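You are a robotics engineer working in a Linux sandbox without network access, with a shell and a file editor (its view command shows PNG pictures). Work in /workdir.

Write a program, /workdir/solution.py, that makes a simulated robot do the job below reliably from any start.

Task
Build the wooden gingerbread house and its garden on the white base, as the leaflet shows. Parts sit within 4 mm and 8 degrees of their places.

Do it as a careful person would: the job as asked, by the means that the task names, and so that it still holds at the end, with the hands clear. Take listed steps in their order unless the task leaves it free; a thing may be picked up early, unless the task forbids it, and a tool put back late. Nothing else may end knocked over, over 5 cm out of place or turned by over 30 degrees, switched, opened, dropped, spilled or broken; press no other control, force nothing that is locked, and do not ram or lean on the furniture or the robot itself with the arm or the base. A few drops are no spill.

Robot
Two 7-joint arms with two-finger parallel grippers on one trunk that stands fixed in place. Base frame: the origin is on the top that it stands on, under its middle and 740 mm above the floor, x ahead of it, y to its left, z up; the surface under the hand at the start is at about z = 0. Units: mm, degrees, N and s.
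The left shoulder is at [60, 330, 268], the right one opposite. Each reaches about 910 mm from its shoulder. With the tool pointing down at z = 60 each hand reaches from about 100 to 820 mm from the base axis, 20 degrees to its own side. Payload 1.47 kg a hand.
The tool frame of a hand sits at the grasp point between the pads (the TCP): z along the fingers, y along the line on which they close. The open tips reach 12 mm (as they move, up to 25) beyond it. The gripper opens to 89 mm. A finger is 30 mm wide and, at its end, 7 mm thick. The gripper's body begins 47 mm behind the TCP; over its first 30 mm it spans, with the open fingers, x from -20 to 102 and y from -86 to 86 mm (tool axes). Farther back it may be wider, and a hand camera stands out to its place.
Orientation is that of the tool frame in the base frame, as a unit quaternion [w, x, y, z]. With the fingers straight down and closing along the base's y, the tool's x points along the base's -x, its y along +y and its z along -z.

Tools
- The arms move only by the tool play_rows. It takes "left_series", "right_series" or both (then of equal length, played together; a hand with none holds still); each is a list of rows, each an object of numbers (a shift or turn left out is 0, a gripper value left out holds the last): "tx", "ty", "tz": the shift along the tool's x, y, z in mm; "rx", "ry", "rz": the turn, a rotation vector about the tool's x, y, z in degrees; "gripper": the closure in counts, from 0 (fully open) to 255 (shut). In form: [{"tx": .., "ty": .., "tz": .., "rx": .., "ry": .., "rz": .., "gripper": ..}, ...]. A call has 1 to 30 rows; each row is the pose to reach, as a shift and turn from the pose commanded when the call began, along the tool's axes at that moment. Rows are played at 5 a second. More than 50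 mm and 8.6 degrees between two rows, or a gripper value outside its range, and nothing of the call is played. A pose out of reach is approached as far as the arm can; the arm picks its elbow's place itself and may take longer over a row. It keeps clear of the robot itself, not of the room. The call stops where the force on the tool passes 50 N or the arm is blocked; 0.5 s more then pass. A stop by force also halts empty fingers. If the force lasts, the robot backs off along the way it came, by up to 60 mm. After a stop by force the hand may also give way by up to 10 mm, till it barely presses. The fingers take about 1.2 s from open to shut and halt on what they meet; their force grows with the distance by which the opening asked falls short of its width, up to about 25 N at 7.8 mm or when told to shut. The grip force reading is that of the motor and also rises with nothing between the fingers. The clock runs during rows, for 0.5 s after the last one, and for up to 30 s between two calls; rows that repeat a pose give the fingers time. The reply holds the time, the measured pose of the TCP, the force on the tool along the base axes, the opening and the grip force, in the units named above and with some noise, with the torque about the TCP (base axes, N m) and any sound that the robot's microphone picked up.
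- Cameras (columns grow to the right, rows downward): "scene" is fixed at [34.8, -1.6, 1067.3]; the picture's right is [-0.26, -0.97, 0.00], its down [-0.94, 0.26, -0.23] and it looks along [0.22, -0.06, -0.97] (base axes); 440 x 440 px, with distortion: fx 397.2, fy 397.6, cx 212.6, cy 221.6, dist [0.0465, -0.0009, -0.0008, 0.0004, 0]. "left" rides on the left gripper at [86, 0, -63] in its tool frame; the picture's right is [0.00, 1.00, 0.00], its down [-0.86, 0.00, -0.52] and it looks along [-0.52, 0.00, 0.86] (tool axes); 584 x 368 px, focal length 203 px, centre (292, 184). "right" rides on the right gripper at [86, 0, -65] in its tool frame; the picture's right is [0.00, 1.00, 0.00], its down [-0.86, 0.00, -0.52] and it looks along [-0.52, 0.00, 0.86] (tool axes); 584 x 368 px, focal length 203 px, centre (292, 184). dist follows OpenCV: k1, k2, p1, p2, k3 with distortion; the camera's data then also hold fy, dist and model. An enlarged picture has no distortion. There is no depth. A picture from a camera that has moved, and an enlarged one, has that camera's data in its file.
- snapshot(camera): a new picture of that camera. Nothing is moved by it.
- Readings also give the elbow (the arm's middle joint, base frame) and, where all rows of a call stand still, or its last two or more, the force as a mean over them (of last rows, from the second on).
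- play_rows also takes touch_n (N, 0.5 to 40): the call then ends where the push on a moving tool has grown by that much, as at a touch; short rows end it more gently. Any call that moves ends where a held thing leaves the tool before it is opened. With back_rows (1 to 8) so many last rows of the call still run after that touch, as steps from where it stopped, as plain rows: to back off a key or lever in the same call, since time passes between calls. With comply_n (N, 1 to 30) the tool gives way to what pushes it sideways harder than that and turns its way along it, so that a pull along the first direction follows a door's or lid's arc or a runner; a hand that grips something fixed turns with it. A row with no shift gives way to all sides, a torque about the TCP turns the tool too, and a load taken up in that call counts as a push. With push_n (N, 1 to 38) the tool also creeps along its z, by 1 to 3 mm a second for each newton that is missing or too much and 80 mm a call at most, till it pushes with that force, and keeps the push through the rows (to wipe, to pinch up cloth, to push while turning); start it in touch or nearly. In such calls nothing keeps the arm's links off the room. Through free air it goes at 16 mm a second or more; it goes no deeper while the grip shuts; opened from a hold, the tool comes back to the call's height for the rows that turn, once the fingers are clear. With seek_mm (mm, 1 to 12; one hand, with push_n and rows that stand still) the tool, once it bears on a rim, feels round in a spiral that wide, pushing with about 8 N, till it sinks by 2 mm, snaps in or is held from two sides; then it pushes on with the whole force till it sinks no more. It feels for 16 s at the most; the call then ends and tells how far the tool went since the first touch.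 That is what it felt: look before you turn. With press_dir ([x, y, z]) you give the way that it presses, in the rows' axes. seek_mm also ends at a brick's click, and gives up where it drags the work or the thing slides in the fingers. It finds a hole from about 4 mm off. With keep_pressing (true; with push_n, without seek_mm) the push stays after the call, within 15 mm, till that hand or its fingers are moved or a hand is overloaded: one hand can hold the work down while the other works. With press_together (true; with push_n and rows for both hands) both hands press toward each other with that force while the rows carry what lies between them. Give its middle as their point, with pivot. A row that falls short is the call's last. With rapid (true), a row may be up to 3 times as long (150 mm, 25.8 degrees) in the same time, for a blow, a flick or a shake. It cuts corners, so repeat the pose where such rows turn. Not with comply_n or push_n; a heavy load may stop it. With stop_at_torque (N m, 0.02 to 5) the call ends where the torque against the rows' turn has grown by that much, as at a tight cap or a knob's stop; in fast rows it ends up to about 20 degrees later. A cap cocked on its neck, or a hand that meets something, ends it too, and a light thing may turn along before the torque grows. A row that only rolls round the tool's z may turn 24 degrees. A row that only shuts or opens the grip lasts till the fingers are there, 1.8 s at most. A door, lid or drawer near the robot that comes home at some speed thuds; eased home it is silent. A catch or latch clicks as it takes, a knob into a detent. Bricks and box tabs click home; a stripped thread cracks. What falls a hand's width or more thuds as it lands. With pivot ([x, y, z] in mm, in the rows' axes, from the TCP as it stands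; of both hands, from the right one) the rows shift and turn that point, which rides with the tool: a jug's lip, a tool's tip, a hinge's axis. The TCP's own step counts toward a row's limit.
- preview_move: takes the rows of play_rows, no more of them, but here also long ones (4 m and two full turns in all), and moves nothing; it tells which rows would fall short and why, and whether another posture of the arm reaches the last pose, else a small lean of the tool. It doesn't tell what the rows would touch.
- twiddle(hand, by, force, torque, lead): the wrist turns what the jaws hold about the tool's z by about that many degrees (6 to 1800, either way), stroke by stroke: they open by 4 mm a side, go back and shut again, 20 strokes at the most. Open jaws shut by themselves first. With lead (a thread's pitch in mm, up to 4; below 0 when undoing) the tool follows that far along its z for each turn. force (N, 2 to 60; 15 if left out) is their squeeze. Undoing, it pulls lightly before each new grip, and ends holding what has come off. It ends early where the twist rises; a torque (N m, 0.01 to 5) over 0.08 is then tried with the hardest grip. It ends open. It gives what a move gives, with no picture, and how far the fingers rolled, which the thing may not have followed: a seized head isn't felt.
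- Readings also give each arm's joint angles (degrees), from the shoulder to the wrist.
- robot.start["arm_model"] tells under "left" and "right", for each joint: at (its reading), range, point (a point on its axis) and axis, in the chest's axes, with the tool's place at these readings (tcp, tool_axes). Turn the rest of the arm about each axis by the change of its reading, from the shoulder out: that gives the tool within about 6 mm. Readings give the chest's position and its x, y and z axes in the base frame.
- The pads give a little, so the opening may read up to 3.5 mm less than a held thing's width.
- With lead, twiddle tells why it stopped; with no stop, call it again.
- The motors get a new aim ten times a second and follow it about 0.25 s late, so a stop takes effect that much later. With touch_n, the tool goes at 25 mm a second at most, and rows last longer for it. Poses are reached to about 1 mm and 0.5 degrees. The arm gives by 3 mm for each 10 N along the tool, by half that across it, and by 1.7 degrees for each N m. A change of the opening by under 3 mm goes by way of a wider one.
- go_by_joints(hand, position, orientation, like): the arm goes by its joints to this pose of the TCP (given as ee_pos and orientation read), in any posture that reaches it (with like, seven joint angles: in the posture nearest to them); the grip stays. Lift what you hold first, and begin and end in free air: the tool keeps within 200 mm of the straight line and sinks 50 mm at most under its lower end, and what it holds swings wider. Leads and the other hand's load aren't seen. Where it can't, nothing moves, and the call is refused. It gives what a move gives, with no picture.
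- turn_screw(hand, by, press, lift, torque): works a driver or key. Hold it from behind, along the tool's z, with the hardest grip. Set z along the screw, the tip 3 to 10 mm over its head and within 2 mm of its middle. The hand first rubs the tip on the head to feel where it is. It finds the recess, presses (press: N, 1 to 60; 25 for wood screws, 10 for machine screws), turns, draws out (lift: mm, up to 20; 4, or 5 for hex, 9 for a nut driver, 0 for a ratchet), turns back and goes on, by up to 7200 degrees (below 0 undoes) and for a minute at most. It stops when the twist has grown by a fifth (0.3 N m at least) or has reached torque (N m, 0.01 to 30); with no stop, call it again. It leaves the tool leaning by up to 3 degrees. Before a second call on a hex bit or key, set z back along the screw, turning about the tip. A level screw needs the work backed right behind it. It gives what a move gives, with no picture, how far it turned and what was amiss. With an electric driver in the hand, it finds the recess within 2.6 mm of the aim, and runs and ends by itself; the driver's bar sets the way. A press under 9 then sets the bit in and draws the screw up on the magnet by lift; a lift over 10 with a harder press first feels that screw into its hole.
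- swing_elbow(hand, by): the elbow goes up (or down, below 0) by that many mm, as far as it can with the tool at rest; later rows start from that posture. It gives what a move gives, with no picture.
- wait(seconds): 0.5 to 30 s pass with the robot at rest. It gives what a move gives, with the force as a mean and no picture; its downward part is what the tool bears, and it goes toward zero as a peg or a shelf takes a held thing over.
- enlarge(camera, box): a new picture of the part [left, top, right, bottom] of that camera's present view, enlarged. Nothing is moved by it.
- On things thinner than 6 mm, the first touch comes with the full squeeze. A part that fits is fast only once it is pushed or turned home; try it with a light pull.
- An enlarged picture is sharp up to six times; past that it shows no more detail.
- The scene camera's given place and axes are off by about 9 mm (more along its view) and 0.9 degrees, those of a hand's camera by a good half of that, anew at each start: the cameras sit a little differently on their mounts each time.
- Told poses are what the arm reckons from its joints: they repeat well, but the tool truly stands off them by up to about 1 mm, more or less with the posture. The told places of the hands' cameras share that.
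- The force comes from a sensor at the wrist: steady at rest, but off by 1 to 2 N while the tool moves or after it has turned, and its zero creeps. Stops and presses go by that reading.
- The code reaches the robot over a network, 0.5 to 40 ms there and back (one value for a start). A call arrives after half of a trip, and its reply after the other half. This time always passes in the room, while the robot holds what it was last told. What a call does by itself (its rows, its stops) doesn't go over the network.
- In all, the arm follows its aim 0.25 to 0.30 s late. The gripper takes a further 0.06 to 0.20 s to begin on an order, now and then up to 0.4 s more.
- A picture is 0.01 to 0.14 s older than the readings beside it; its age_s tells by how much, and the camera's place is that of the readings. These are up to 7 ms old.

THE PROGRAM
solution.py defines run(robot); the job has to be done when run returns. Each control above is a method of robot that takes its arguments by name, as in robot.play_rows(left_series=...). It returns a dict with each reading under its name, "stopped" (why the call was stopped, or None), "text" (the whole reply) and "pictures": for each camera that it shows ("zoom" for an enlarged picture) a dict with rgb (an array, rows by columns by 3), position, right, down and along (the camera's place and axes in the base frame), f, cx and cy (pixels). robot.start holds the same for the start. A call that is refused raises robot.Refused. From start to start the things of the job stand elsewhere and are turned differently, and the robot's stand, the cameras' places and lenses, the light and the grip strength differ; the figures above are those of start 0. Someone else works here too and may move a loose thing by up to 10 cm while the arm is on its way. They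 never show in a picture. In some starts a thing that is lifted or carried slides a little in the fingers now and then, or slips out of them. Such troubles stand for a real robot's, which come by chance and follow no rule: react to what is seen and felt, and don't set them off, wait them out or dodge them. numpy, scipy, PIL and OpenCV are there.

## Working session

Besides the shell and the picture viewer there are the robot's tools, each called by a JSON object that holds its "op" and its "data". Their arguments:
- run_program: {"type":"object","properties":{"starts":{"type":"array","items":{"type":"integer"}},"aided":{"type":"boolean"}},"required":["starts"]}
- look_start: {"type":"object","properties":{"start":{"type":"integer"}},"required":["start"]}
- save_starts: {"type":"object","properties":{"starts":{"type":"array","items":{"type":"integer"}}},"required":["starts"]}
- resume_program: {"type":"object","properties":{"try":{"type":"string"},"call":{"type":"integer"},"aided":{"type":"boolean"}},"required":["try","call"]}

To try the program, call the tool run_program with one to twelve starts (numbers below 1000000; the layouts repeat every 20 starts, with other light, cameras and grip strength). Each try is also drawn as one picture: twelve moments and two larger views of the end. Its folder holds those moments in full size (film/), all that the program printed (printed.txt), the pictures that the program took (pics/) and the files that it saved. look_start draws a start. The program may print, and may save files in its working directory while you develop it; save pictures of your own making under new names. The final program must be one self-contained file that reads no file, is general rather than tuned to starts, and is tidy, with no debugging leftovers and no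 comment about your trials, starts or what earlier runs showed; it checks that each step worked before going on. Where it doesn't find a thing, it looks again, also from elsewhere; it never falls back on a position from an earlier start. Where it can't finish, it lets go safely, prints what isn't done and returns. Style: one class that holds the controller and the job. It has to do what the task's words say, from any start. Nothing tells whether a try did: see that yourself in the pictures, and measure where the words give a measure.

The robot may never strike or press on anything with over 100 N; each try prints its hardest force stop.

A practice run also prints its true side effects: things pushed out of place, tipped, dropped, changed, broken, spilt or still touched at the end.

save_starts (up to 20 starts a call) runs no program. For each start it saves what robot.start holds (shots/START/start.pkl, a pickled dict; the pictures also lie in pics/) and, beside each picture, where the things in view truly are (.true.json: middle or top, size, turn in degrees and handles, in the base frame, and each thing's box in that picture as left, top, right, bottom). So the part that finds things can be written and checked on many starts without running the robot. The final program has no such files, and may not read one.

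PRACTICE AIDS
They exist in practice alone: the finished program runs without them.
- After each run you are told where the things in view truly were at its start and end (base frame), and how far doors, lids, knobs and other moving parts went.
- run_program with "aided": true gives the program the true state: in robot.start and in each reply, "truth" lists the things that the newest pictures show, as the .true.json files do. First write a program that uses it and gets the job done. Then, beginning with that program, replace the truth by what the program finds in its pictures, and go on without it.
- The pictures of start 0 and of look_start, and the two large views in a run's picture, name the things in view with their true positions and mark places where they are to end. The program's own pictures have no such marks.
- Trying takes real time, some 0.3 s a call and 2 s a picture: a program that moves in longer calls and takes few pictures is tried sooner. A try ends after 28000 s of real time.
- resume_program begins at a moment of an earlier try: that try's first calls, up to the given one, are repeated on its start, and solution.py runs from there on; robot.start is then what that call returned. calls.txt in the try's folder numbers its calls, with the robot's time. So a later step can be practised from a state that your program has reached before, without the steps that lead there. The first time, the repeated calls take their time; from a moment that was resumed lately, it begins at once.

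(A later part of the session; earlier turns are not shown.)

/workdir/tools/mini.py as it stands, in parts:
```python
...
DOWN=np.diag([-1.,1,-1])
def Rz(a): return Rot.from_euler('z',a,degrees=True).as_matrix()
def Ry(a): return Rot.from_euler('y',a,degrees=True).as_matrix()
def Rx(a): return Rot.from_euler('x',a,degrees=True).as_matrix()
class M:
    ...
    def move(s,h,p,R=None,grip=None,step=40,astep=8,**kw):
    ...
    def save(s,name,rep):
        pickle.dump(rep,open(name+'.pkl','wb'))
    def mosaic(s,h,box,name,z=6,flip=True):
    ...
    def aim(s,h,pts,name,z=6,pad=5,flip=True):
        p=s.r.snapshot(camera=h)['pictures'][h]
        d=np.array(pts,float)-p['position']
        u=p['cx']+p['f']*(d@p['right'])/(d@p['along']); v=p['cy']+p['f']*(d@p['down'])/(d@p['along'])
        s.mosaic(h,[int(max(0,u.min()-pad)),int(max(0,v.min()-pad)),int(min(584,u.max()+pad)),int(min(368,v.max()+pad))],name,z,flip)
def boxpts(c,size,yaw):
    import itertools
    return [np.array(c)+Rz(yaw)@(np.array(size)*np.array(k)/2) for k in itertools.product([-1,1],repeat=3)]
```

View /workdir/v/a.png

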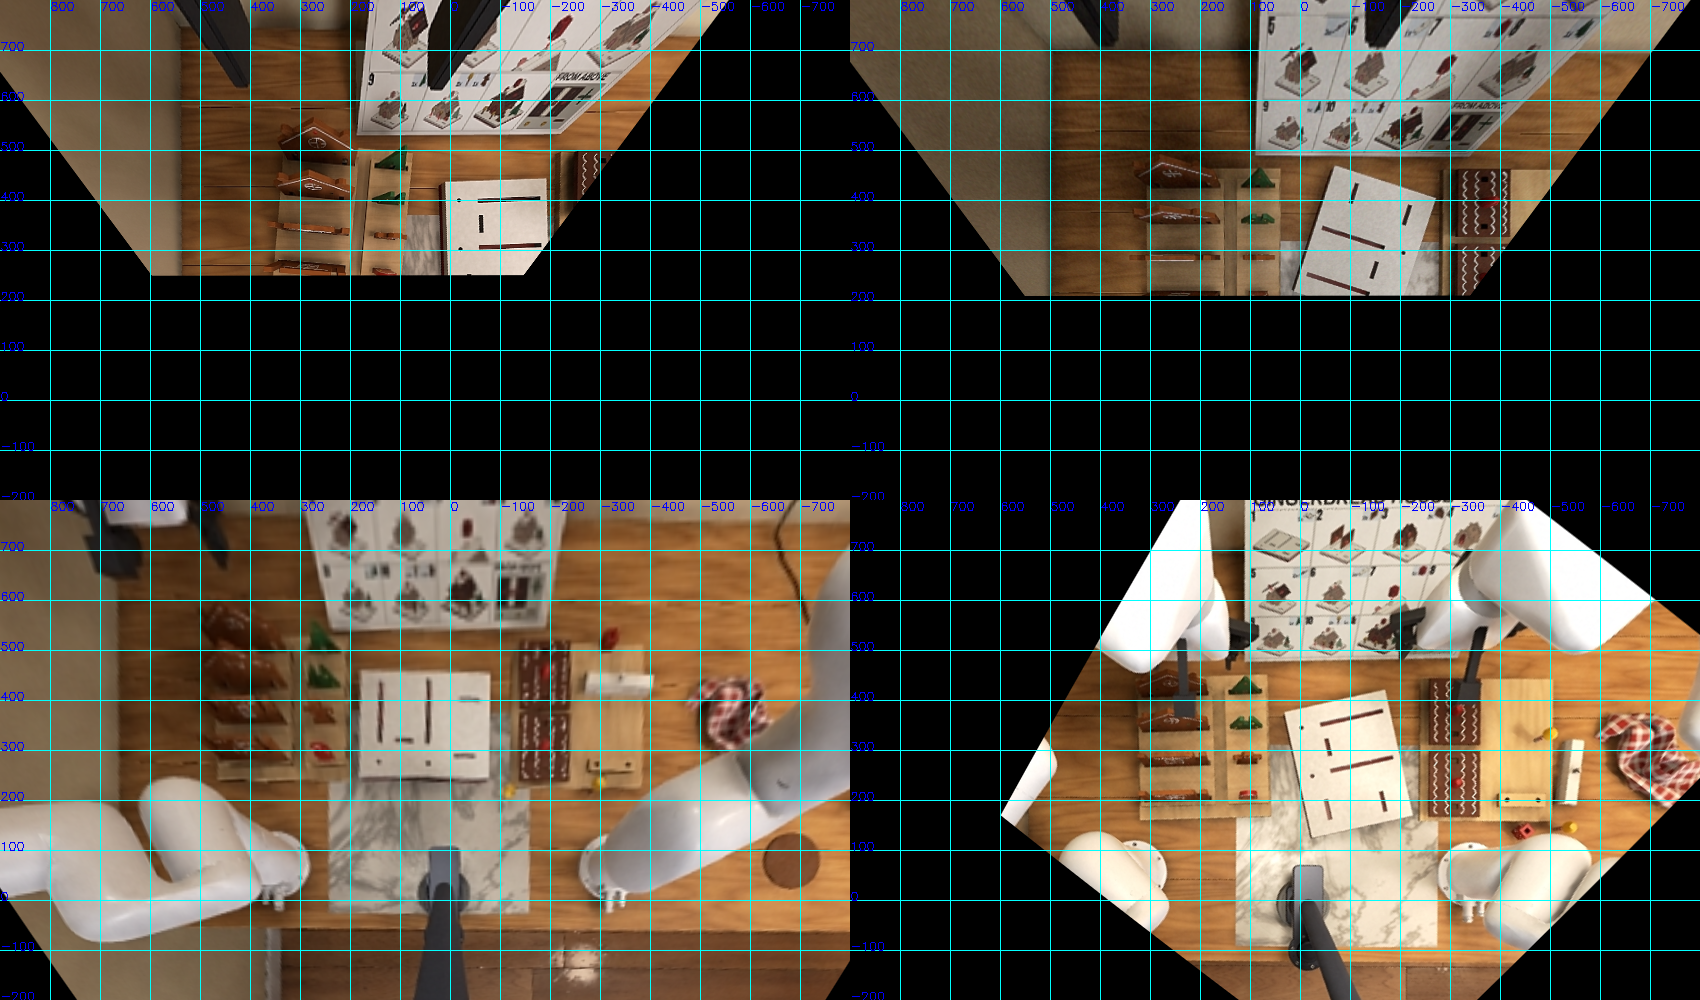

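```bash
cd /workdir; cat >> tools/mini.py <<'E'
def chain(model,q):
    R=np.eye(3);t=np.array([0,0,268.]);P=[];A=[];Rs=[]
    for i in range(7):
        p=np.array(model['point'][i]);a=np.array(model['axis'][i]);a=a/np.linalg.norm(a)
        P.append(R@p+t);A.append(R@a)
        r=Rot.from_rotvec(a*np.radians(q[i]-model['at'][i])).as_matrix()
        t=t+R@(p-r@p);R=R@r;Rs.append(R)
    return np.array(P),np.array(A),R@model['tcp']+t,R@np.array(model['tool_axes']).T
def ik(model,p,R,q0,pull=None):
    q=np.array(q0,float)
    for it in range(200):
        P,A,t,Rt=chain(model,q)
        e=np.r_[(p-t)/300,Rot.from_matrix(R@Rt.T).as_rotvec()]
        J=np.vstack([np.cross(A,t-P).T/300,A.T])
        if pull is not None: J[:,2]=0
        d=J.T@np.linalg.solve(J@J.T+1e-3*np.eye(6),e)
        q+=np.degrees(d)*min(1,0.3/np.abs(d).max())
        if np.abs(e).max()<1e-5:break
    return q
E
cat tools/mini.py > solution.py; cat >> solution.py <<'E'
def run(robot):
    m=M(robot); am=robot.start['arm_model']
    def goj(h,p,R,j3=0):
        q0=np.array(m.last[h+'_joint angles']); q0[0]+=q0[2]-j3; q0[2]=j3
        q=ik(am[h],np.array(p,float),R,q0,1); q=(q+180)%360-180
        t=time.time(); t0=m.last['time']
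        try: m.last=robot.go_by_joints(hand=h,position=list(map(float,p)),orientation=Rot.from_matrix(R).as_quat()[[3,0,1,2]].tolist(),like=q.tolist())
        except robot.Refused as e: print('refused',e,q); return
        print('goj',h,p,np.round(q,1),m.last[h+'_joint angles'],m.last[h+'_ee_pos'],m.last['stopped'],round(m.last['time']-t0,1),round(time.time()-t,1))
    def cam(h,c,yaw,tilt):
        R=Rz(yaw)@Ry(tilt)@DOWN
        return np.array(c)-R@[86,0,-64],R
    def shot(h,name,z=2.5):
        robot.wait(seconds=0.5)
        m.aim(h,boxpts([333,22,11],[250,200,22],-89),name,z,pad=8)
    goj('left',[400,380,300],Rz(30)@DOWN)
    print(m.last['text'])
    for h,sg in(('right',1),('left',-1)):
        for i,(c,yaw,tilt) in enumerate([([290,22,260],0,20),([333,22-50*sg,260],-90*sg,25) ,([333,22-50*sg,260],90*sg,20),([400,22,260],170*sg,15),([200,22,240],0,0)]):
            if i==1: c=[333,22+30*sg,260]
            goj(h,*cam(h,c,yaw,tilt)); shot(h,f'base_{h}{i}')
        goj(h,[400,-300*sg,300],Rz(-40*sg)@DOWN)
    # gripper seen from the side
    goj('left',[380,120,280],Rz(90)@DOWN)
    goj('right',*cam('right',[380,-130,300],90,-59),j3=-30)
    for g in (0,64,128,192,230,255):
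        m.last=robot.play_rows(left_series=[dict(gripper=g)]*2); print(g,m.last['left_width'],m.last['left_grip_force'],m.last['time'])
        m.aim('right',boxpts([380,120,330],[200,10,180],0),f'grip{g}',3)
        m.mosaic('left',[0,184,584,368],f'own{g}',2)
    goj('left',[380,120,280],Rz(0)@DOWN)
    m.aim('right',boxpts([360,120,380],[240,10,280],0),f'gripside',3)
    robot.snapshot(camera='scene')
E
```

```text
(no output)
```

{"op": "run_program", "data": {"starts": [3]}}

```text
start 3: the program ran to its end; ended at 80 s after 157 calls; force stops 0; side effects: none; picture: runs/005_start3/film.png
truly, at the start (base frame, mm): snow base middle [333.0, 22.0, 11.0], turned -89.0 degrees; side wall middle [332.0, 370.0, 54.0], turned -89.0 degrees; side wall middle [264.0, 369.0, 54.0], turned -89.0 degrees; gable wall middle [468.0, 371.0, 72.0], turned -89.0 degrees; gable wall middle [400.0, 370.0, 72.0], turned -89.0 degrees; roof panel middle [156.0, -181.0, 13.0], turned 9.0 degrees; roof panel middle [425.0, -192.0, 33.0], turned -90.0 degrees; icing ridge middle [322.0, -369.0, 29.0], turned 9.0 degrees; chimney middle [425.0, -313.0, 26.0], turned 143.0 degrees; toy door middle [266.0, 232.0, 42.0], turned -89.0 degrees; tree base middle [402.0, 233.0, 43.0], turned -89.0 degrees; tree top middle [470.0, 234.0, 51.0], turned -89.0 degrees; cookie figure middle [334.0, 233.0, 50.0], turned -89.0 degrees; candy post middle [524.0, -240.0, 30.0], turned -24.0 degrees; candy post middle [465.0, -269.0, 40.0], turned -22.0 degrees; gingerbread house leaflet middle [630.0, 30.0, 133.0], turned -90.0 degrees
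truly, at the end (base frame, mm): snow base middle [333.0, 22.0, 11.0], turned -89.0 degrees; side wall middle [332.0, 370.0, 54.0], turned -89.0 degrees; side wall middle [264.0, 369.0, 54.0], turned -89.0 degrees; gable wall middle [468.0, 371.0, 72.0], turned -89.0 degrees; gable wall middle [400.0, 370.0, 72.0], turned -89.0 degrees; roof panel middle [156.0, -181.0, 13.0], turned 9.0 degrees; roof panel middle [425.0, -192.0, 33.0], turned -90.0 degrees; icing ridge middle [322.0, -369.0, 29.0], turned 9.0 degrees; chimney middle [425.0, -313.0, 26.0], turned 143.0 degrees; toy door middle [266.0, 232.0, 42.0], turned -89.0 degrees; tree base middle [402.0, 233.0, 43.0], turned -89.0 degrees; tree top middle [470.0, 234.0, 51.0], turned -89.0 degrees; cookie figure middle [334.0, 233.0, 50.0], turned -89.0 degrees; gingerbread house leaflet middle [630.0, 30.0, 133.0], turned -90.0 degrees; wall board middle [367.0, 318.0, 11.0], turned -89.0 degrees; roof board middle [355.0, -260.0, 11.0], turned -90.0 degrees
3, 111.6, 14.1, 71.9, -141.9] [348.9, 22.0, 170.5] None 1.7 2.6
goj right [333.           1.10509907 165.65113112] [ 45.7 -12.2   0.  147.   34.5  31.5 -71.9] [45.0, -12.2, 0.6, 147.0, 35.0, 31.5, -72.2] [332.7, 1.1, 165.6] None 3.4 1.8
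goj right [333.          30.92427621 170.44593994] [ 58.1  13.3   0.  108.7 -10.8  75.4 152.4] [60.0, 13.4, -2.1, 108.6, -10.2, 75.5, 152.1] [332.6, 31.5, 170.9] None 6.4 4.3
goj right [334.50516128  33.54850716 175.92230924] [ 58.3  -2.6   0.  131.  -19.   47.6  80.7] [56.0, -2.8, 2.3, 131.1, -18.8, 47.3, 80.5] [334.4, 33.5, 176.5] None 3.5 2.2
goj right [286.  22. 176.] [  57.3   -6.1    0.   132.7   -0.    53.4 -122.7] [59.8, -6.3, -2.4, 132.8, -0.5, 53.3, -122.3] [285.6, 22.0, 176.4] None 6.1 4.0
goj right [400, -300, 300] [   5.   -26.9    0.   130.7   -0.    76.2 -135. ] [6.3, -27.1, -1.2, 130.9, -0.3, 76.0, -134.6] [400.0, -300.5, 299.7] None 3.2 1.6
goj left [348.92427621  22.         170.44593994] [  40.2    6.4    0.   118.    13.5   71.6 -145.9] [40.0, 6.4, 0.2, 118.0, 13.5, 71.7, -145.7] [348.6, 21.8, 170.7] None 1.8 1.4
goj left [333.          42.89490093 165.65113112] [ 40.1 -18.1   0.  151.8  34.7  34.6 -76.9] [39.4, -18.1, 0.5, 151.8, 35.3, 34.9, -77.6] [333.2, 43.3, 165.7] None 3.4 1.8
goj left [333.          13.07572379 170.44593994] [ 55.2   6.6   0.  117.5 -11.8  72.8 150.4] [47.3, 6.6, 8.2, 117.6, -12.7, 72.8, 151.2] [332.7, 12.7, 169.9] None 6.5 4.8
goj left [334.50516128  10.45149284 175.92230924] [ 54.9  -9.5   0.  138.5 -19.   46.   77.5] [53.0, -9.5, 1.8, 138.6, -18.3, 46.1, 76.9] [334.1, 10.9, 175.8] None 3.5 2.0
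goj left [286.  22. 176.] [  53.7  -13.     0.   139.7    0.    53.3 -126.3] [56.5, -13.0, -2.7, 139.7, -0.7, 53.3, -125.8] [286.0, 22.0, 175.8] None 6.1 4.9
goj left [400, 300, 300] [   5.1  -26.9    0.   130.7    0.    76.2 -134.9] [6.5, -27.0, -1.1, 130.8, -0.4, 76.0, -134.4] [400.3, 299.5, 299.9] None 3.7 1.8
goj left [380, 120, 280] [ 33.3 -18.4   0.  127.    0.   71.4 -56.7] [32.7, -18.4, 0.6, 127.0, 0.0, 71.4, -57.0] [379.7, 120.3, 279.9] None 3.1 2.9
goj right [380.         -30.84801831 340.75395107] [ 58.7 -31.  -30.  142.2  52.8  45.4  86.1] [55.9, -30.1, -27.9, 141.9, 54.3, 46.9, 85.3] [380.0, -30.9, 340.6] None 5.2 4.3
0 88.7 0.0 65.5
64 66.9 0.0 67.7
128 44.1 0.0 70.0
192 22.0 0.1 72.1
230 8.0 0.0 74.2
255 0.0 22.8 76.3
goj left [380, 120, 280] [  33.3  -18.4    0.   127.     0.    71.4 -146.7] [34.3, -18.5, -0.9, 127.2, -0.3, 71.2, -146.6] [379.8, 120.5, 279.4] None 3.2 3.6
```

```bash
cd /workdir; cat > tools/tile.py <<'E'
import sys,numpy as np
from PIL import Image,ImageDraw
def tile(ims,out,W=1800,labels=None):
    ims=[Image.fromarray(i) if isinstance(i,np.ndarray) else i for i in ims]
    x=y=h=0;pos=[]
    for im in ims:
        if x+im.width>W and x>0: x=0;y+=h;h=0
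        pos.append((x,y));x+=im.width;h=max(h,im.height)
    o=Image.new('RGB',(max(p[0]+i.width for p,i in zip(pos,ims)),y+h))
    for k,(p,i) in enumerate(zip(pos,ims)):
        o.paste(i,p)
        if labels: ImageDraw.Draw(o).text((p[0]+3,p[1]+3),str(labels[k]),fill=(0,255,255))
    o.save(out)
if __name__=='__main__':
    s=float(sys.argv[1]);ims=[Image.open(f).convert('RGB') for f in sys.argv[2:]]
    tile([i.resize((int(i.width*s),int(i.height*s)),Image.LANCZOS) for i in ims],'/workdir/v/a.png',labels=[f.split('/')[-1] for f in sys.argv[2:]])
E
R=runs/005_start3; python3 tools/tile.py 0.8 $R/grip{0,128,230,side}.png $R/own{128,230}.png $R/pics/157_scene.png
```

```text
Traceback (most recent call last):
  File "/workdir/tools/tile.py", line 15, in <module>
    s=float(sys.argv[1]);ims=[Image.open(f).convert('RGB') for f in sys.argv[2:]]
                              ~~~~~~~~~~^^^
FileNotFoundError: [Errno 2] No such file or directory: 'runs/005_start3/pics/157_scene.png'
```

View /workdir/v/a.png

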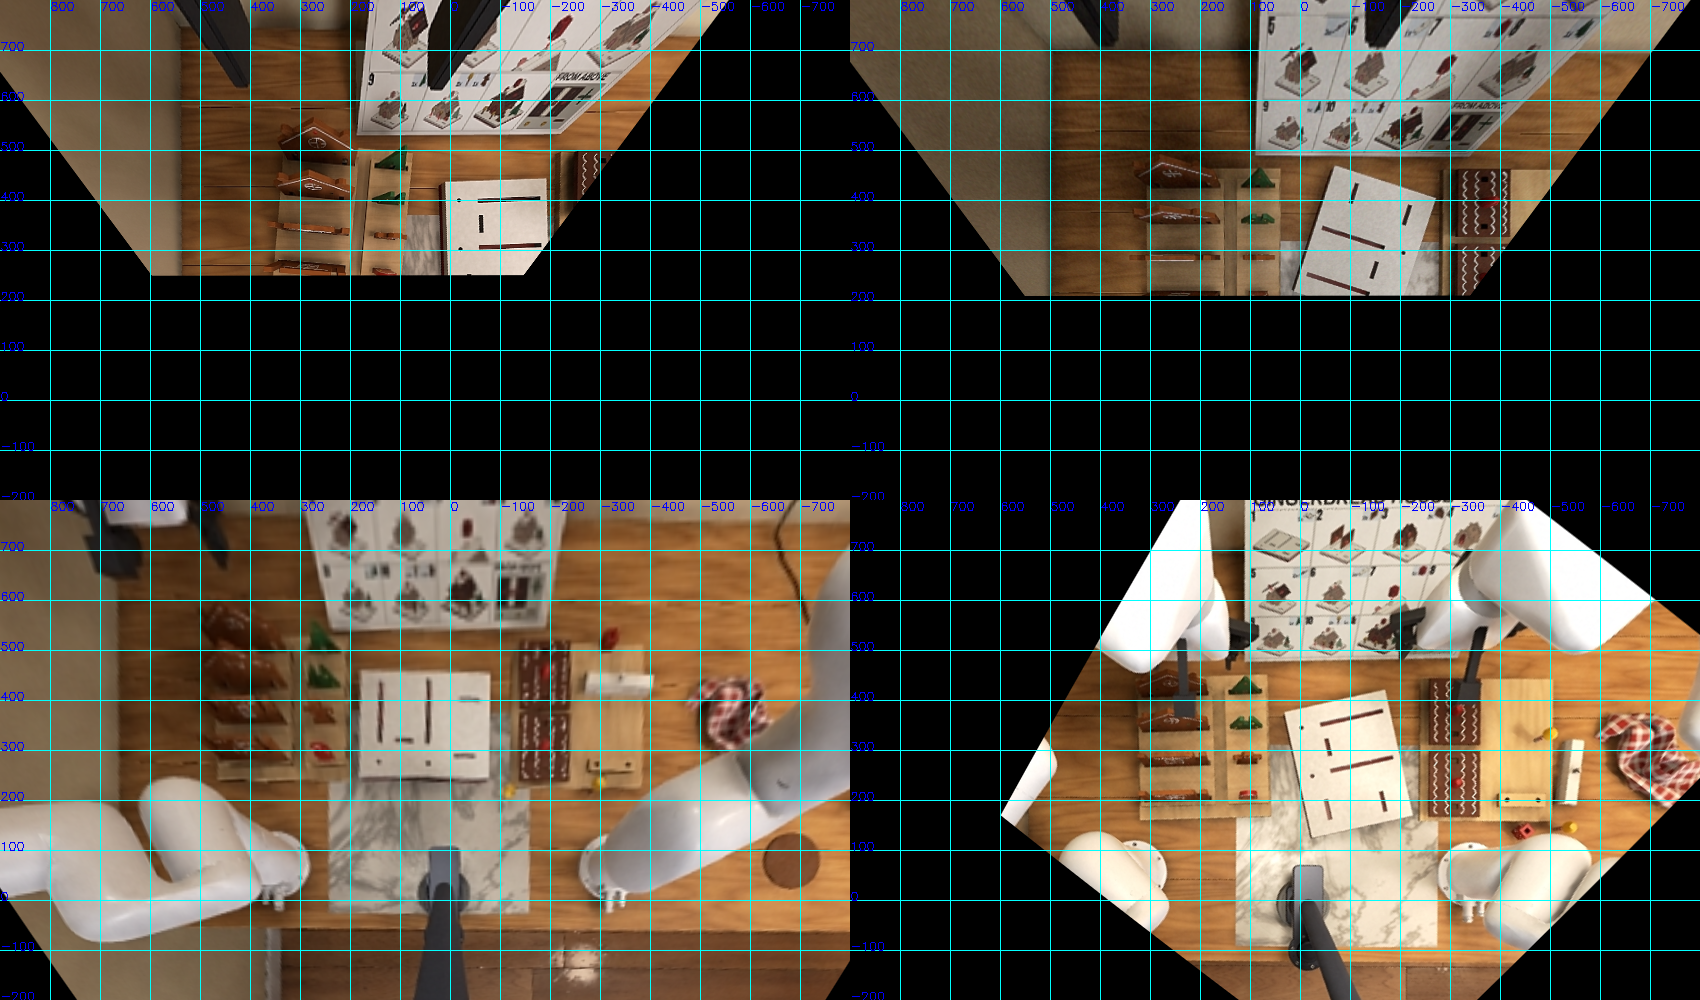

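```bash
cd /workdir; R=runs/005_start3; ls $R/pics | tail -4; ls $R/pics | wc -l; du -sh $R; df -h . /tmp; python3 tools/tile.py 0.7 $R/grip{0,128,230,side}.png $R/own{128,230}.png
```

```text
167_zoom.json
167_zoom.png
168_scene.json
168_scene.png
256
66M	runs/005_start3
Filesystem      Size  Used Avail Use% Mounted on
/dev/vda        252G  1.5G   80G   2% /
/dev/vda        252G  1.5G   80G   2% /
```

View /workdir/v/a.png

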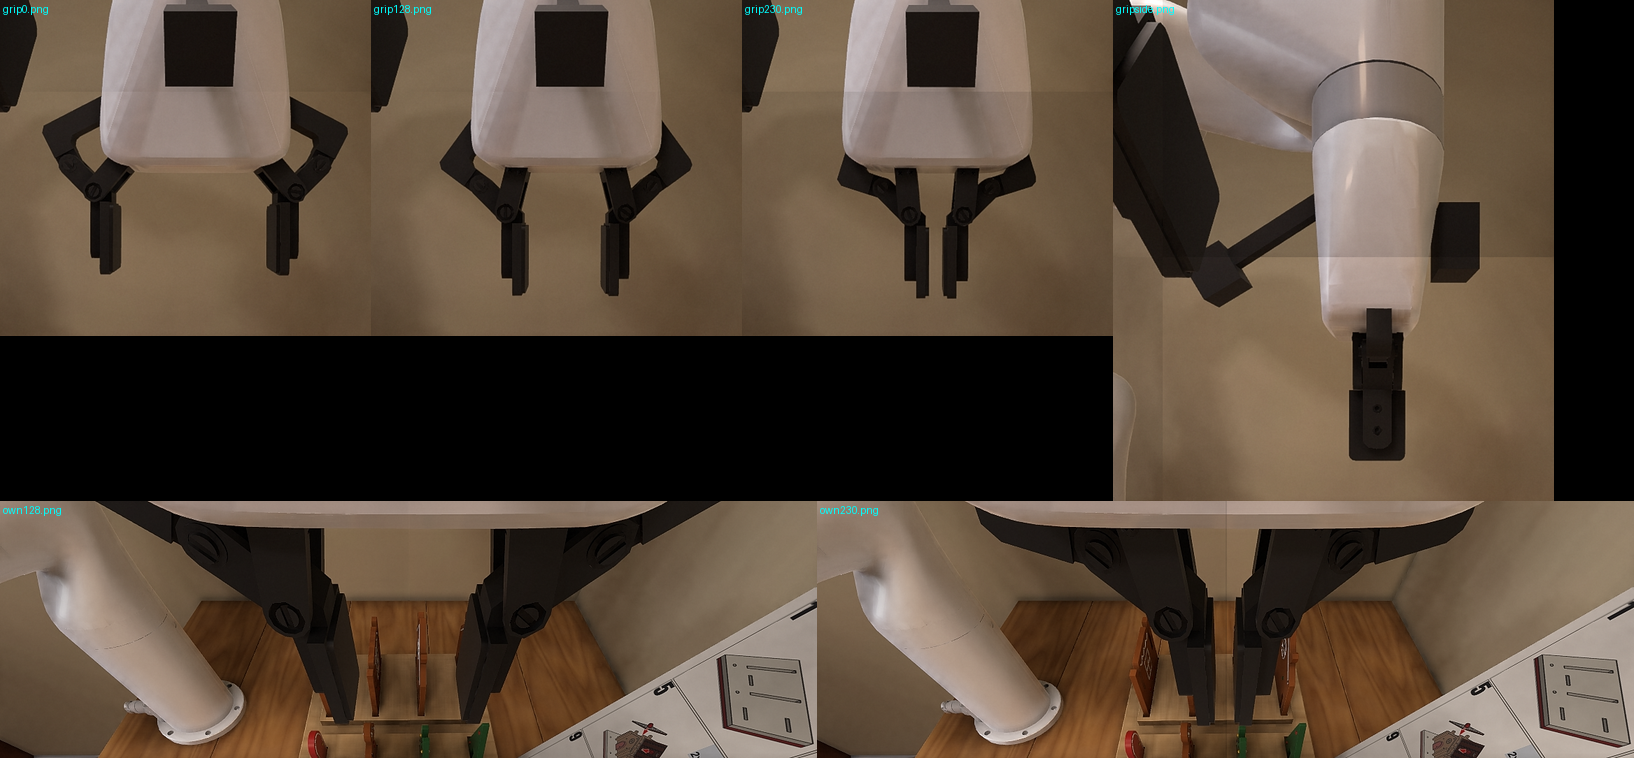

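```bash
cd /workdir; cat > tools/rect.py <<'E'
import pickle,numpy as np,cv2
from PIL import Image
def load(f): return pickle.load(open(f,'rb'))
def camT(p):
    T=np.eye(4);R=np.array([p['right'],p['down'],p['along']]).T;u,_,vt=np.linalg.svd(R);T[:3,:3]=u@vt;T[:3,3]=p['position'];return T
def rect(p,T,o,ax,ay,xr,yr,s=5,grid=10,gain=1):
    X,Y=np.meshgrid(np.arange(xr[0],xr[1],1/s),np.arange(yr[1],yr[0],-1/s))
    P=np.array(o)+X[...,None]*np.array(ax)+Y[...,None]*np.array(ay)
    c=(P-T[:3,3])@T[:3,:3]
    im=cv2.remap(p['rgb'],(p['cx']-.5+p['f']*c[...,0]/c[...,2]).astype('f4'),(p['cy']-.5+p['f']*c[...,1]/c[...,2]).astype('f4'),cv2.INTER_CUBIC)
    if gain!=1: im=(255*(im/255)**(1/gain)).astype('u1')
    if grid:
        g=im.copy()
        for x in range(int(np.ceil(xr[0]/grid))*grid,int(xr[1]),grid):
            u=int(round((x-xr[0])*s));cv2.line(g,(u,0),(u,9999),(0,255,255),1)
        for y in range(int(np.ceil(yr[0]/grid))*grid,int(yr[1]),grid):
            v=int(round((yr[1]-y)*s));cv2.line(g,(0,v),(9999,v),(0,255,255),1)
        im=cv2.addWeighted(im,.75,g,.25,0)
        for x in range(int(np.ceil(xr[0]/grid))*grid,int(xr[1]),grid): cv2.putText(im,str(x),(int((x-xr[0])*s)-8,im.shape[0]-3),0,.35,(255,255,0))
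        for y in range(int(np.ceil(yr[0]/grid))*grid,int(yr[1]),grid): cv2.putText(im,str(y),(0,int((yr[1]-y)*s)+4),0,.35,(255,255,0))
    return im
E
cat > /tmp/a.py <<'E'
import sys; sys.path.insert(0,'/workdir/tools')
from rect import *; from tile import tile; from mini import *
R='/workdir/runs/005_start3/'
ims=[]
for h in('right','left'):
  for i in range(5):
    p=load(R+f'base_{h}{i}.pkl');r=Rz(-89)
    ims.append(rect(p,camT(p),[333,22,22],r[:,0],r[:,1],(-140,140),(-115,115),s=3 if (i==0) else 1.2,grid=10 if i==0 else 50))
tile([ims[0],ims[5]]+ims[1:5]+ims[6:],'/workdir/v/a.png',W=1700)
E
python3 /tmp/a.py
```

```text
(no output)
```

View /workdir/v/a.png

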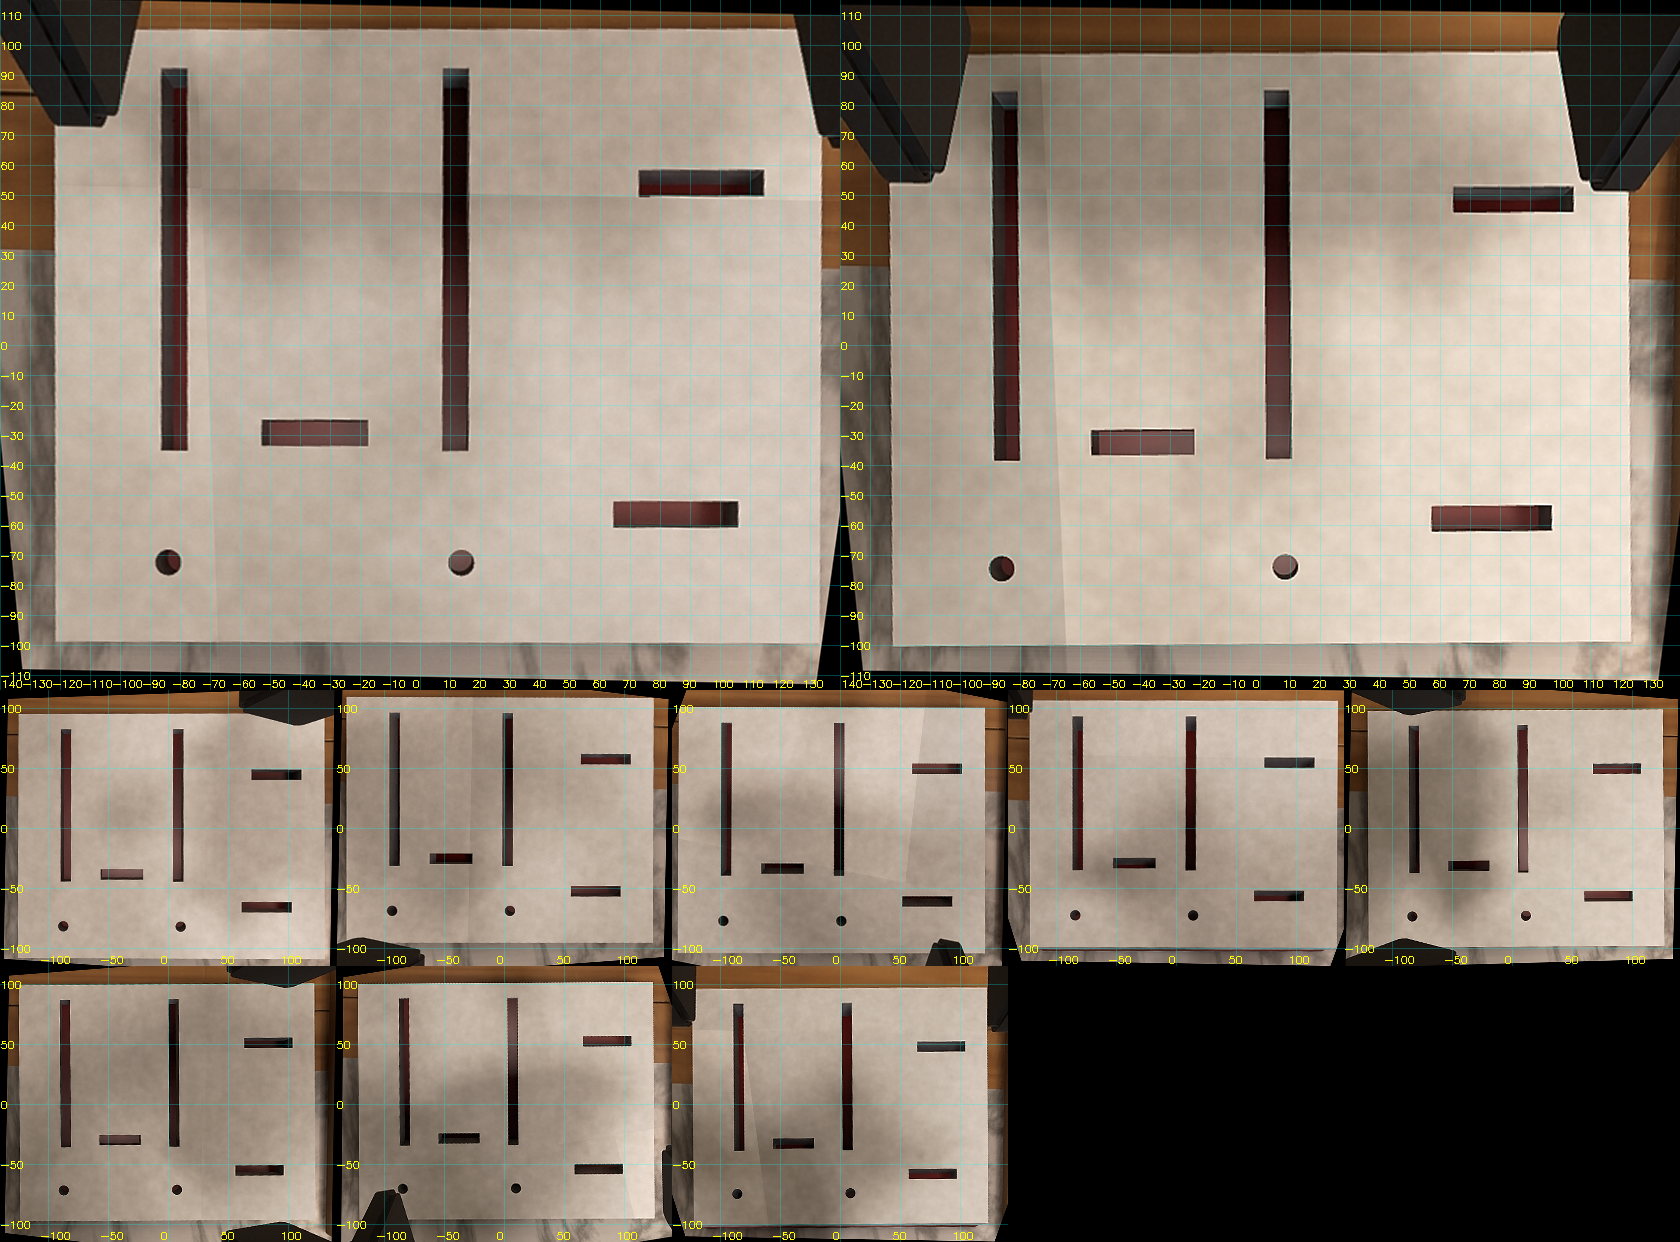

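```bash
cd /workdir; cat tools/mini.py > solution.py; cat >> solution.py <<'E'
def run(robot):
    m=M(robot); am=robot.start['arm_model']
    def goj(h,p,R,j3=0):
        q0=np.array(m.last[h+'_joint angles']); q0[0]+=q0[2]-j3; q0[2]=j3
        q=ik(am[h],np.array(p,float),R,q0,1); q=(q+180)%360-180
        try: m.last=robot.go_by_joints(hand=h,position=list(map(float,p)),orientation=Rot.from_matrix(R).as_quat()[[3,0,1,2]].tolist(),like=q.tolist())
        except robot.Refused as e: print('refused',e,q); raise
        m.last=robot.wait(seconds=0.5)
    def cam(c,yaw,tilt):
        R=Rz(yaw)@Ry(tilt)@DOWN
        return np.array(c)-R@[86,0,-64],R
    def mv(h,p,**k):
        m.move(h,p,**k); m.last=robot.wait(seconds=0.5)
    def grip(h,g):
        m.last=robot.play_rows(**{h+'_series':[dict(gripper=g)]*2}); print('grip',m.last[h+'_width'],m.last[h+'_grip_force'],m.last[h+'_force'])
    def keep(n): m.save(n+'_r',{k:v for k,v in m.last.items() if k!='pictures'})
    goj('left',[400,380,300],Rz(30)@DOWN)
    goj('right',*cam([380,-110,230],90,-50),j3=-30)
    for name,x,y,top in [('side',332,370,98),('gable',400,370,135),('door',266,232,73),('figure',334,233,91),('treebase',402,233,76),('treetop',470,234,92)]:
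        goj('left',[x,y,230],Rz(91)@DOWN); grip('left',170)
        mv('left',[x,y,top+8],step=20); grip('left',255)
        mv('left',[x,y,290],step=15); print(name,m.last['left_force'])
        goj('left',[380,100,290],Rz(0)@DOWN); keep(name+'_a')
        m.aim('right',boxpts([380,100,282-(top-10)/2],[135 if y>300 else 70,10,top],0),name+'_a',4,pad=12)
        goj('left',[380,100,290],Rz(180)@DOWN); keep(name+'_b')
        m.aim('right',boxpts([380,100,282-(top-10)/2],[135 if y>300 else 70,10,top],0),name+'_b',4,pad=12)
        m.mosaic('left',[200,60,384,300],name+'_own',2)
        goj('left',[x,y,290],Rz(91)@DOWN)
        mv('left',[x,y,top+30],step=20); mv('left',[x,y,top+7],step=5,touch_n=5); grip('left',170); mv('left',[x,y,230])
    goj('right',[400,-250,250],Rz(0)@DOWN)
    goj('left',*cam([380,150,260],-90,-55),j3=-20)
    for name,x,y,z,yaw,w in [('roof',425,-192,53,-90,135),('ridge',322,-369,40,-81,135),('chimney',425,-313,48,-37,40),('post',465,-269,72,-40,40)]:
        goj('right',[x,y,130],Rz(yaw)@DOWN); grip('right',80)
        m.aim('right',boxpts([x,y,z-20],[w,w,60],0),name+'_top',3,pad=12)
        mv('right',[x,y,z],step=20); grip('right',255)
        mv('right',[x,y,290],step=15); print(name,m.last['right_force'])
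        for k,R in enumerate([Rz(0)@DOWN,Rz(-90)@DOWN,Rx(45)@Rz(0)@DOWN]):
            goj('right',[380,-90,290],R); keep(f'{name}_{k}')
            m.aim('left',boxpts(np.array([380,-90,290])+R[:,2]*30,[w,w,70],0),f'{name}_{k}',5,pad=10)
        m.mosaic('right',[150,60,434,300],name+'_own',2)
        goj('right',[x,y,200],Rz(yaw)@DOWN)
        mv('right',[x,y,z+20],step=20); mv('right',[x,y,z-1],step=5,touch_n=5); print(m.last['text']); grip('right',80); mv('right',[x,y,130])
E
```

```text
(no output)
```

{"op": "run_program", "data": {"starts": [3]}}

```text
start 3: the program ran to its end; ended at 417 s after 390 calls; force stops 0; side effects: none; picture: runs/006_start3/film.png
truly, at the start (base frame, mm): snow base middle [333.0, 22.0, 11.0], turned -89.0 degrees; side wall middle [332.0, 370.0, 54.0], turned -89.0 degrees; side wall middle [264.0, 369.0, 54.0], turned -89.0 degrees; gable wall middle [468.0, 371.0, 72.0], turned -89.0 degrees; gable wall middle [400.0, 370.0, 72.0], turned -89.0 degrees; roof panel middle [156.0, -181.0, 13.0], turned 9.0 degrees; roof panel middle [425.0, -192.0, 33.0], turned -90.0 degrees; icing ridge middle [322.0, -369.0, 29.0], turned 9.0 degrees; chimney middle [425.0, -313.0, 26.0], turned 143.0 degrees; toy door middle [266.0, 232.0, 42.0], turned -89.0 degrees; tree base middle [402.0, 233.0, 43.0], turned -89.0 degrees; tree top middle [470.0, 234.0, 51.0], turned -89.0 degrees; cookie figure middle [334.0, 233.0, 50.0], turned -89.0 degrees; candy post middle [524.0, -240.0, 30.0], turned -24.0 degrees; candy post middle [465.0, -269.0, 40.0], turned -22.0 degrees; gingerbread house leaflet middle [630.0, 30.0, 133.0], turned -90.0 degrees
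truly, at the end (base frame, mm): snow base middle [333.0, 22.0, 11.0], turned -89.0 degrees; side wall middle [332.0, 370.0, 54.0], turned -89.0 degrees; side wall middle [264.0, 369.0, 54.0], turned -89.0 degrees; gable wall middle [468.0, 371.0, 72.0], turned -89.0 degrees; roof panel middle [156.0, -181.0, 13.0], turned 9.0 degrees; roof panel middle [425.0, -192.0, 33.0], turned -90.0 degrees; icing ridge middle [322.0, -369.0, 29.0], turned 9.0 degrees; chimney middle [426.0, -313.0, 26.0], turned 143.0 degrees; toy door middle [266.0, 232.0, 42.0], turned -89.0 degrees; tree base middle [402.0, 233.0, 43.0], turned -89.0 degrees; cookie figure middle [334.0, 233.0, 50.0], turned -89.0 degrees; candy post middle [524.0, -240.0, 30.0], turned -24.0 degrees; candy post middle [465.0, -269.0, 40.0], turned -22.0 degrees; roof board middle [355.0, -260.0, 11.0], turned -90.0 degrees; gingerbread house leaflet middle [630.0, 30.0, 133.0], turned -90.0 degrees; napkin middle [345.0, -579.0, 21.0], its own corners [[372.0, -503.0, 1.0], [422.0, -584.0, 1.0], [329.0, -691.0, 1.0], [260.0, -627.0, 1.0]], 27% lying open
d; the commanded pose now lies on the row's line, as far along as the tool got [6.3, 1.3, -3.5, 150.4, -0.1, 28.3, -140.0]
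time: 368.5
left_ee_pos: [379.9, 47.8, 294.1]
left_orientation: [0.328, 0.627, 0.627, -0.325]
left_force: [1.0, 0.0, 1.0]
left_mean force: [1.07, 0.0, 0.96]
left_moment: [0.14, 0.11, -0.12]
left_width: 30.0
left_grip_force: 0.0
left_joint angles: [42.1, -25.9, -18.3, 145.1, 58.5, 49.9, 77.9]
left_elbow: [9.1, 398.0, 552.9]
right_ee_pos: [425.3, -313.1, 48.3]
right_orientation: [0.001, 0.319, 0.948, -0.001]
right_force: [0.1, 0.0, 0.1]
right_mean force: [0.07, 0.02, 0.01]
right_moment: [0.0, 0.01, 0.0]
right_width: 22.0
right_grip_force: 28.1
right_joint angles: [6.3, 1.3, -3.5, 150.4, -0.1, 28.3, -140.0]
right_elbow: [118.9, -327.0, 559.9]
chest position: [-0.1, 0.1, 268.0]
chest axes: [[1.0, 0.0, 0.0], [0.0, 1.0, 0.0], [0.0, 0.0, 1.0]]
grip 61.2 0.1 [0.3, 0.1, 0.1]
right -> [ 425 -313  130] [424.6, -312.9, 129.5] None [6.2, -11.5, -3.5, 146.9, -1.2, 44.5, -139.2]
grip 61.2 0.1 [0.2, -0.1, 0.1]
right -> [ 465 -269   72] [465.2, -268.7, 71.8] None [8.7, 4.4, 0.0, 140.9, -0.1, 34.7, -131.5]
grip 21.7 28.7 [0.2, 0.1, 0.4]
right -> [ 465 -269  290] [465.0, -269.2, 290.2] None [8.8, -13.4, -0.2, 120.8, -0.2, 72.6, -131.6]
post [0.3, -0.2, 0.1]
right -> [ 465 -269   92] [463.9, -269.0, 91.1] None [9.7, 1.5, -1.1, 140.4, 0.0, 38.1, -131.5]
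right -> [ 465 -269   71] [465.4, -268.8, 71.4] stopped in row 5 (right hand): the force on the tool changed by as much as was asked; the commanded pose now lies on the row's line, as far along as the tool got [9.6, 4.5, -1.0, 140.9, 0.1, 34.6, -131.6]
time: 413.1
left_ee_pos: [379.9, 47.8, 294.1]
left_orientation: [0.328, 0.627, 0.627, -0.325]
left_force: [1.3, 0.1, 1.0]
left_mean force: [1.2, 0.08, 0.88]
left_moment: [0.14, 0.12, -0.15]
left_width: 30.0
left_grip_force: 0.1
left_joint angles: [42.1, -25.9, -18.3, 145.1, 58.5, 49.9, 77.9]
left_elbow: [9.1, 398.0, 552.9]
right_ee_pos: [465.4, -268.8, 71.4]
right_orientation: [0.0, 0.341, 0.94, 0.0]
right_force: [0.0, 0.0, 0.0]
right_mean force: [-0.11, -0.05, 0.33]
right_moment: [0.0, 0.0, 0.0]
right_width: 21.7
right_grip_force: 27.8
right_joint angles: [9.6, 4.5, -1.0, 140.9, 0.1, 34.6, -131.6]
right_elbow: [134.1, -318.0, 556.1]
chest position: [-0.1, 0.1, 268.0]
chest axes: [[1.0, 0.0, 0.0], [0.0, 1.0, 0.0], [0.0, 0.0, 1.0]]
grip 60.8 0.1 [-0.2, 0.0, 0.0]
right -> [ 465 -269  130] [464.3, -269.1, 129.7] None [9.5, -3.4, -0.9, 138.3, -0.1, 44.9, -131.4]
```

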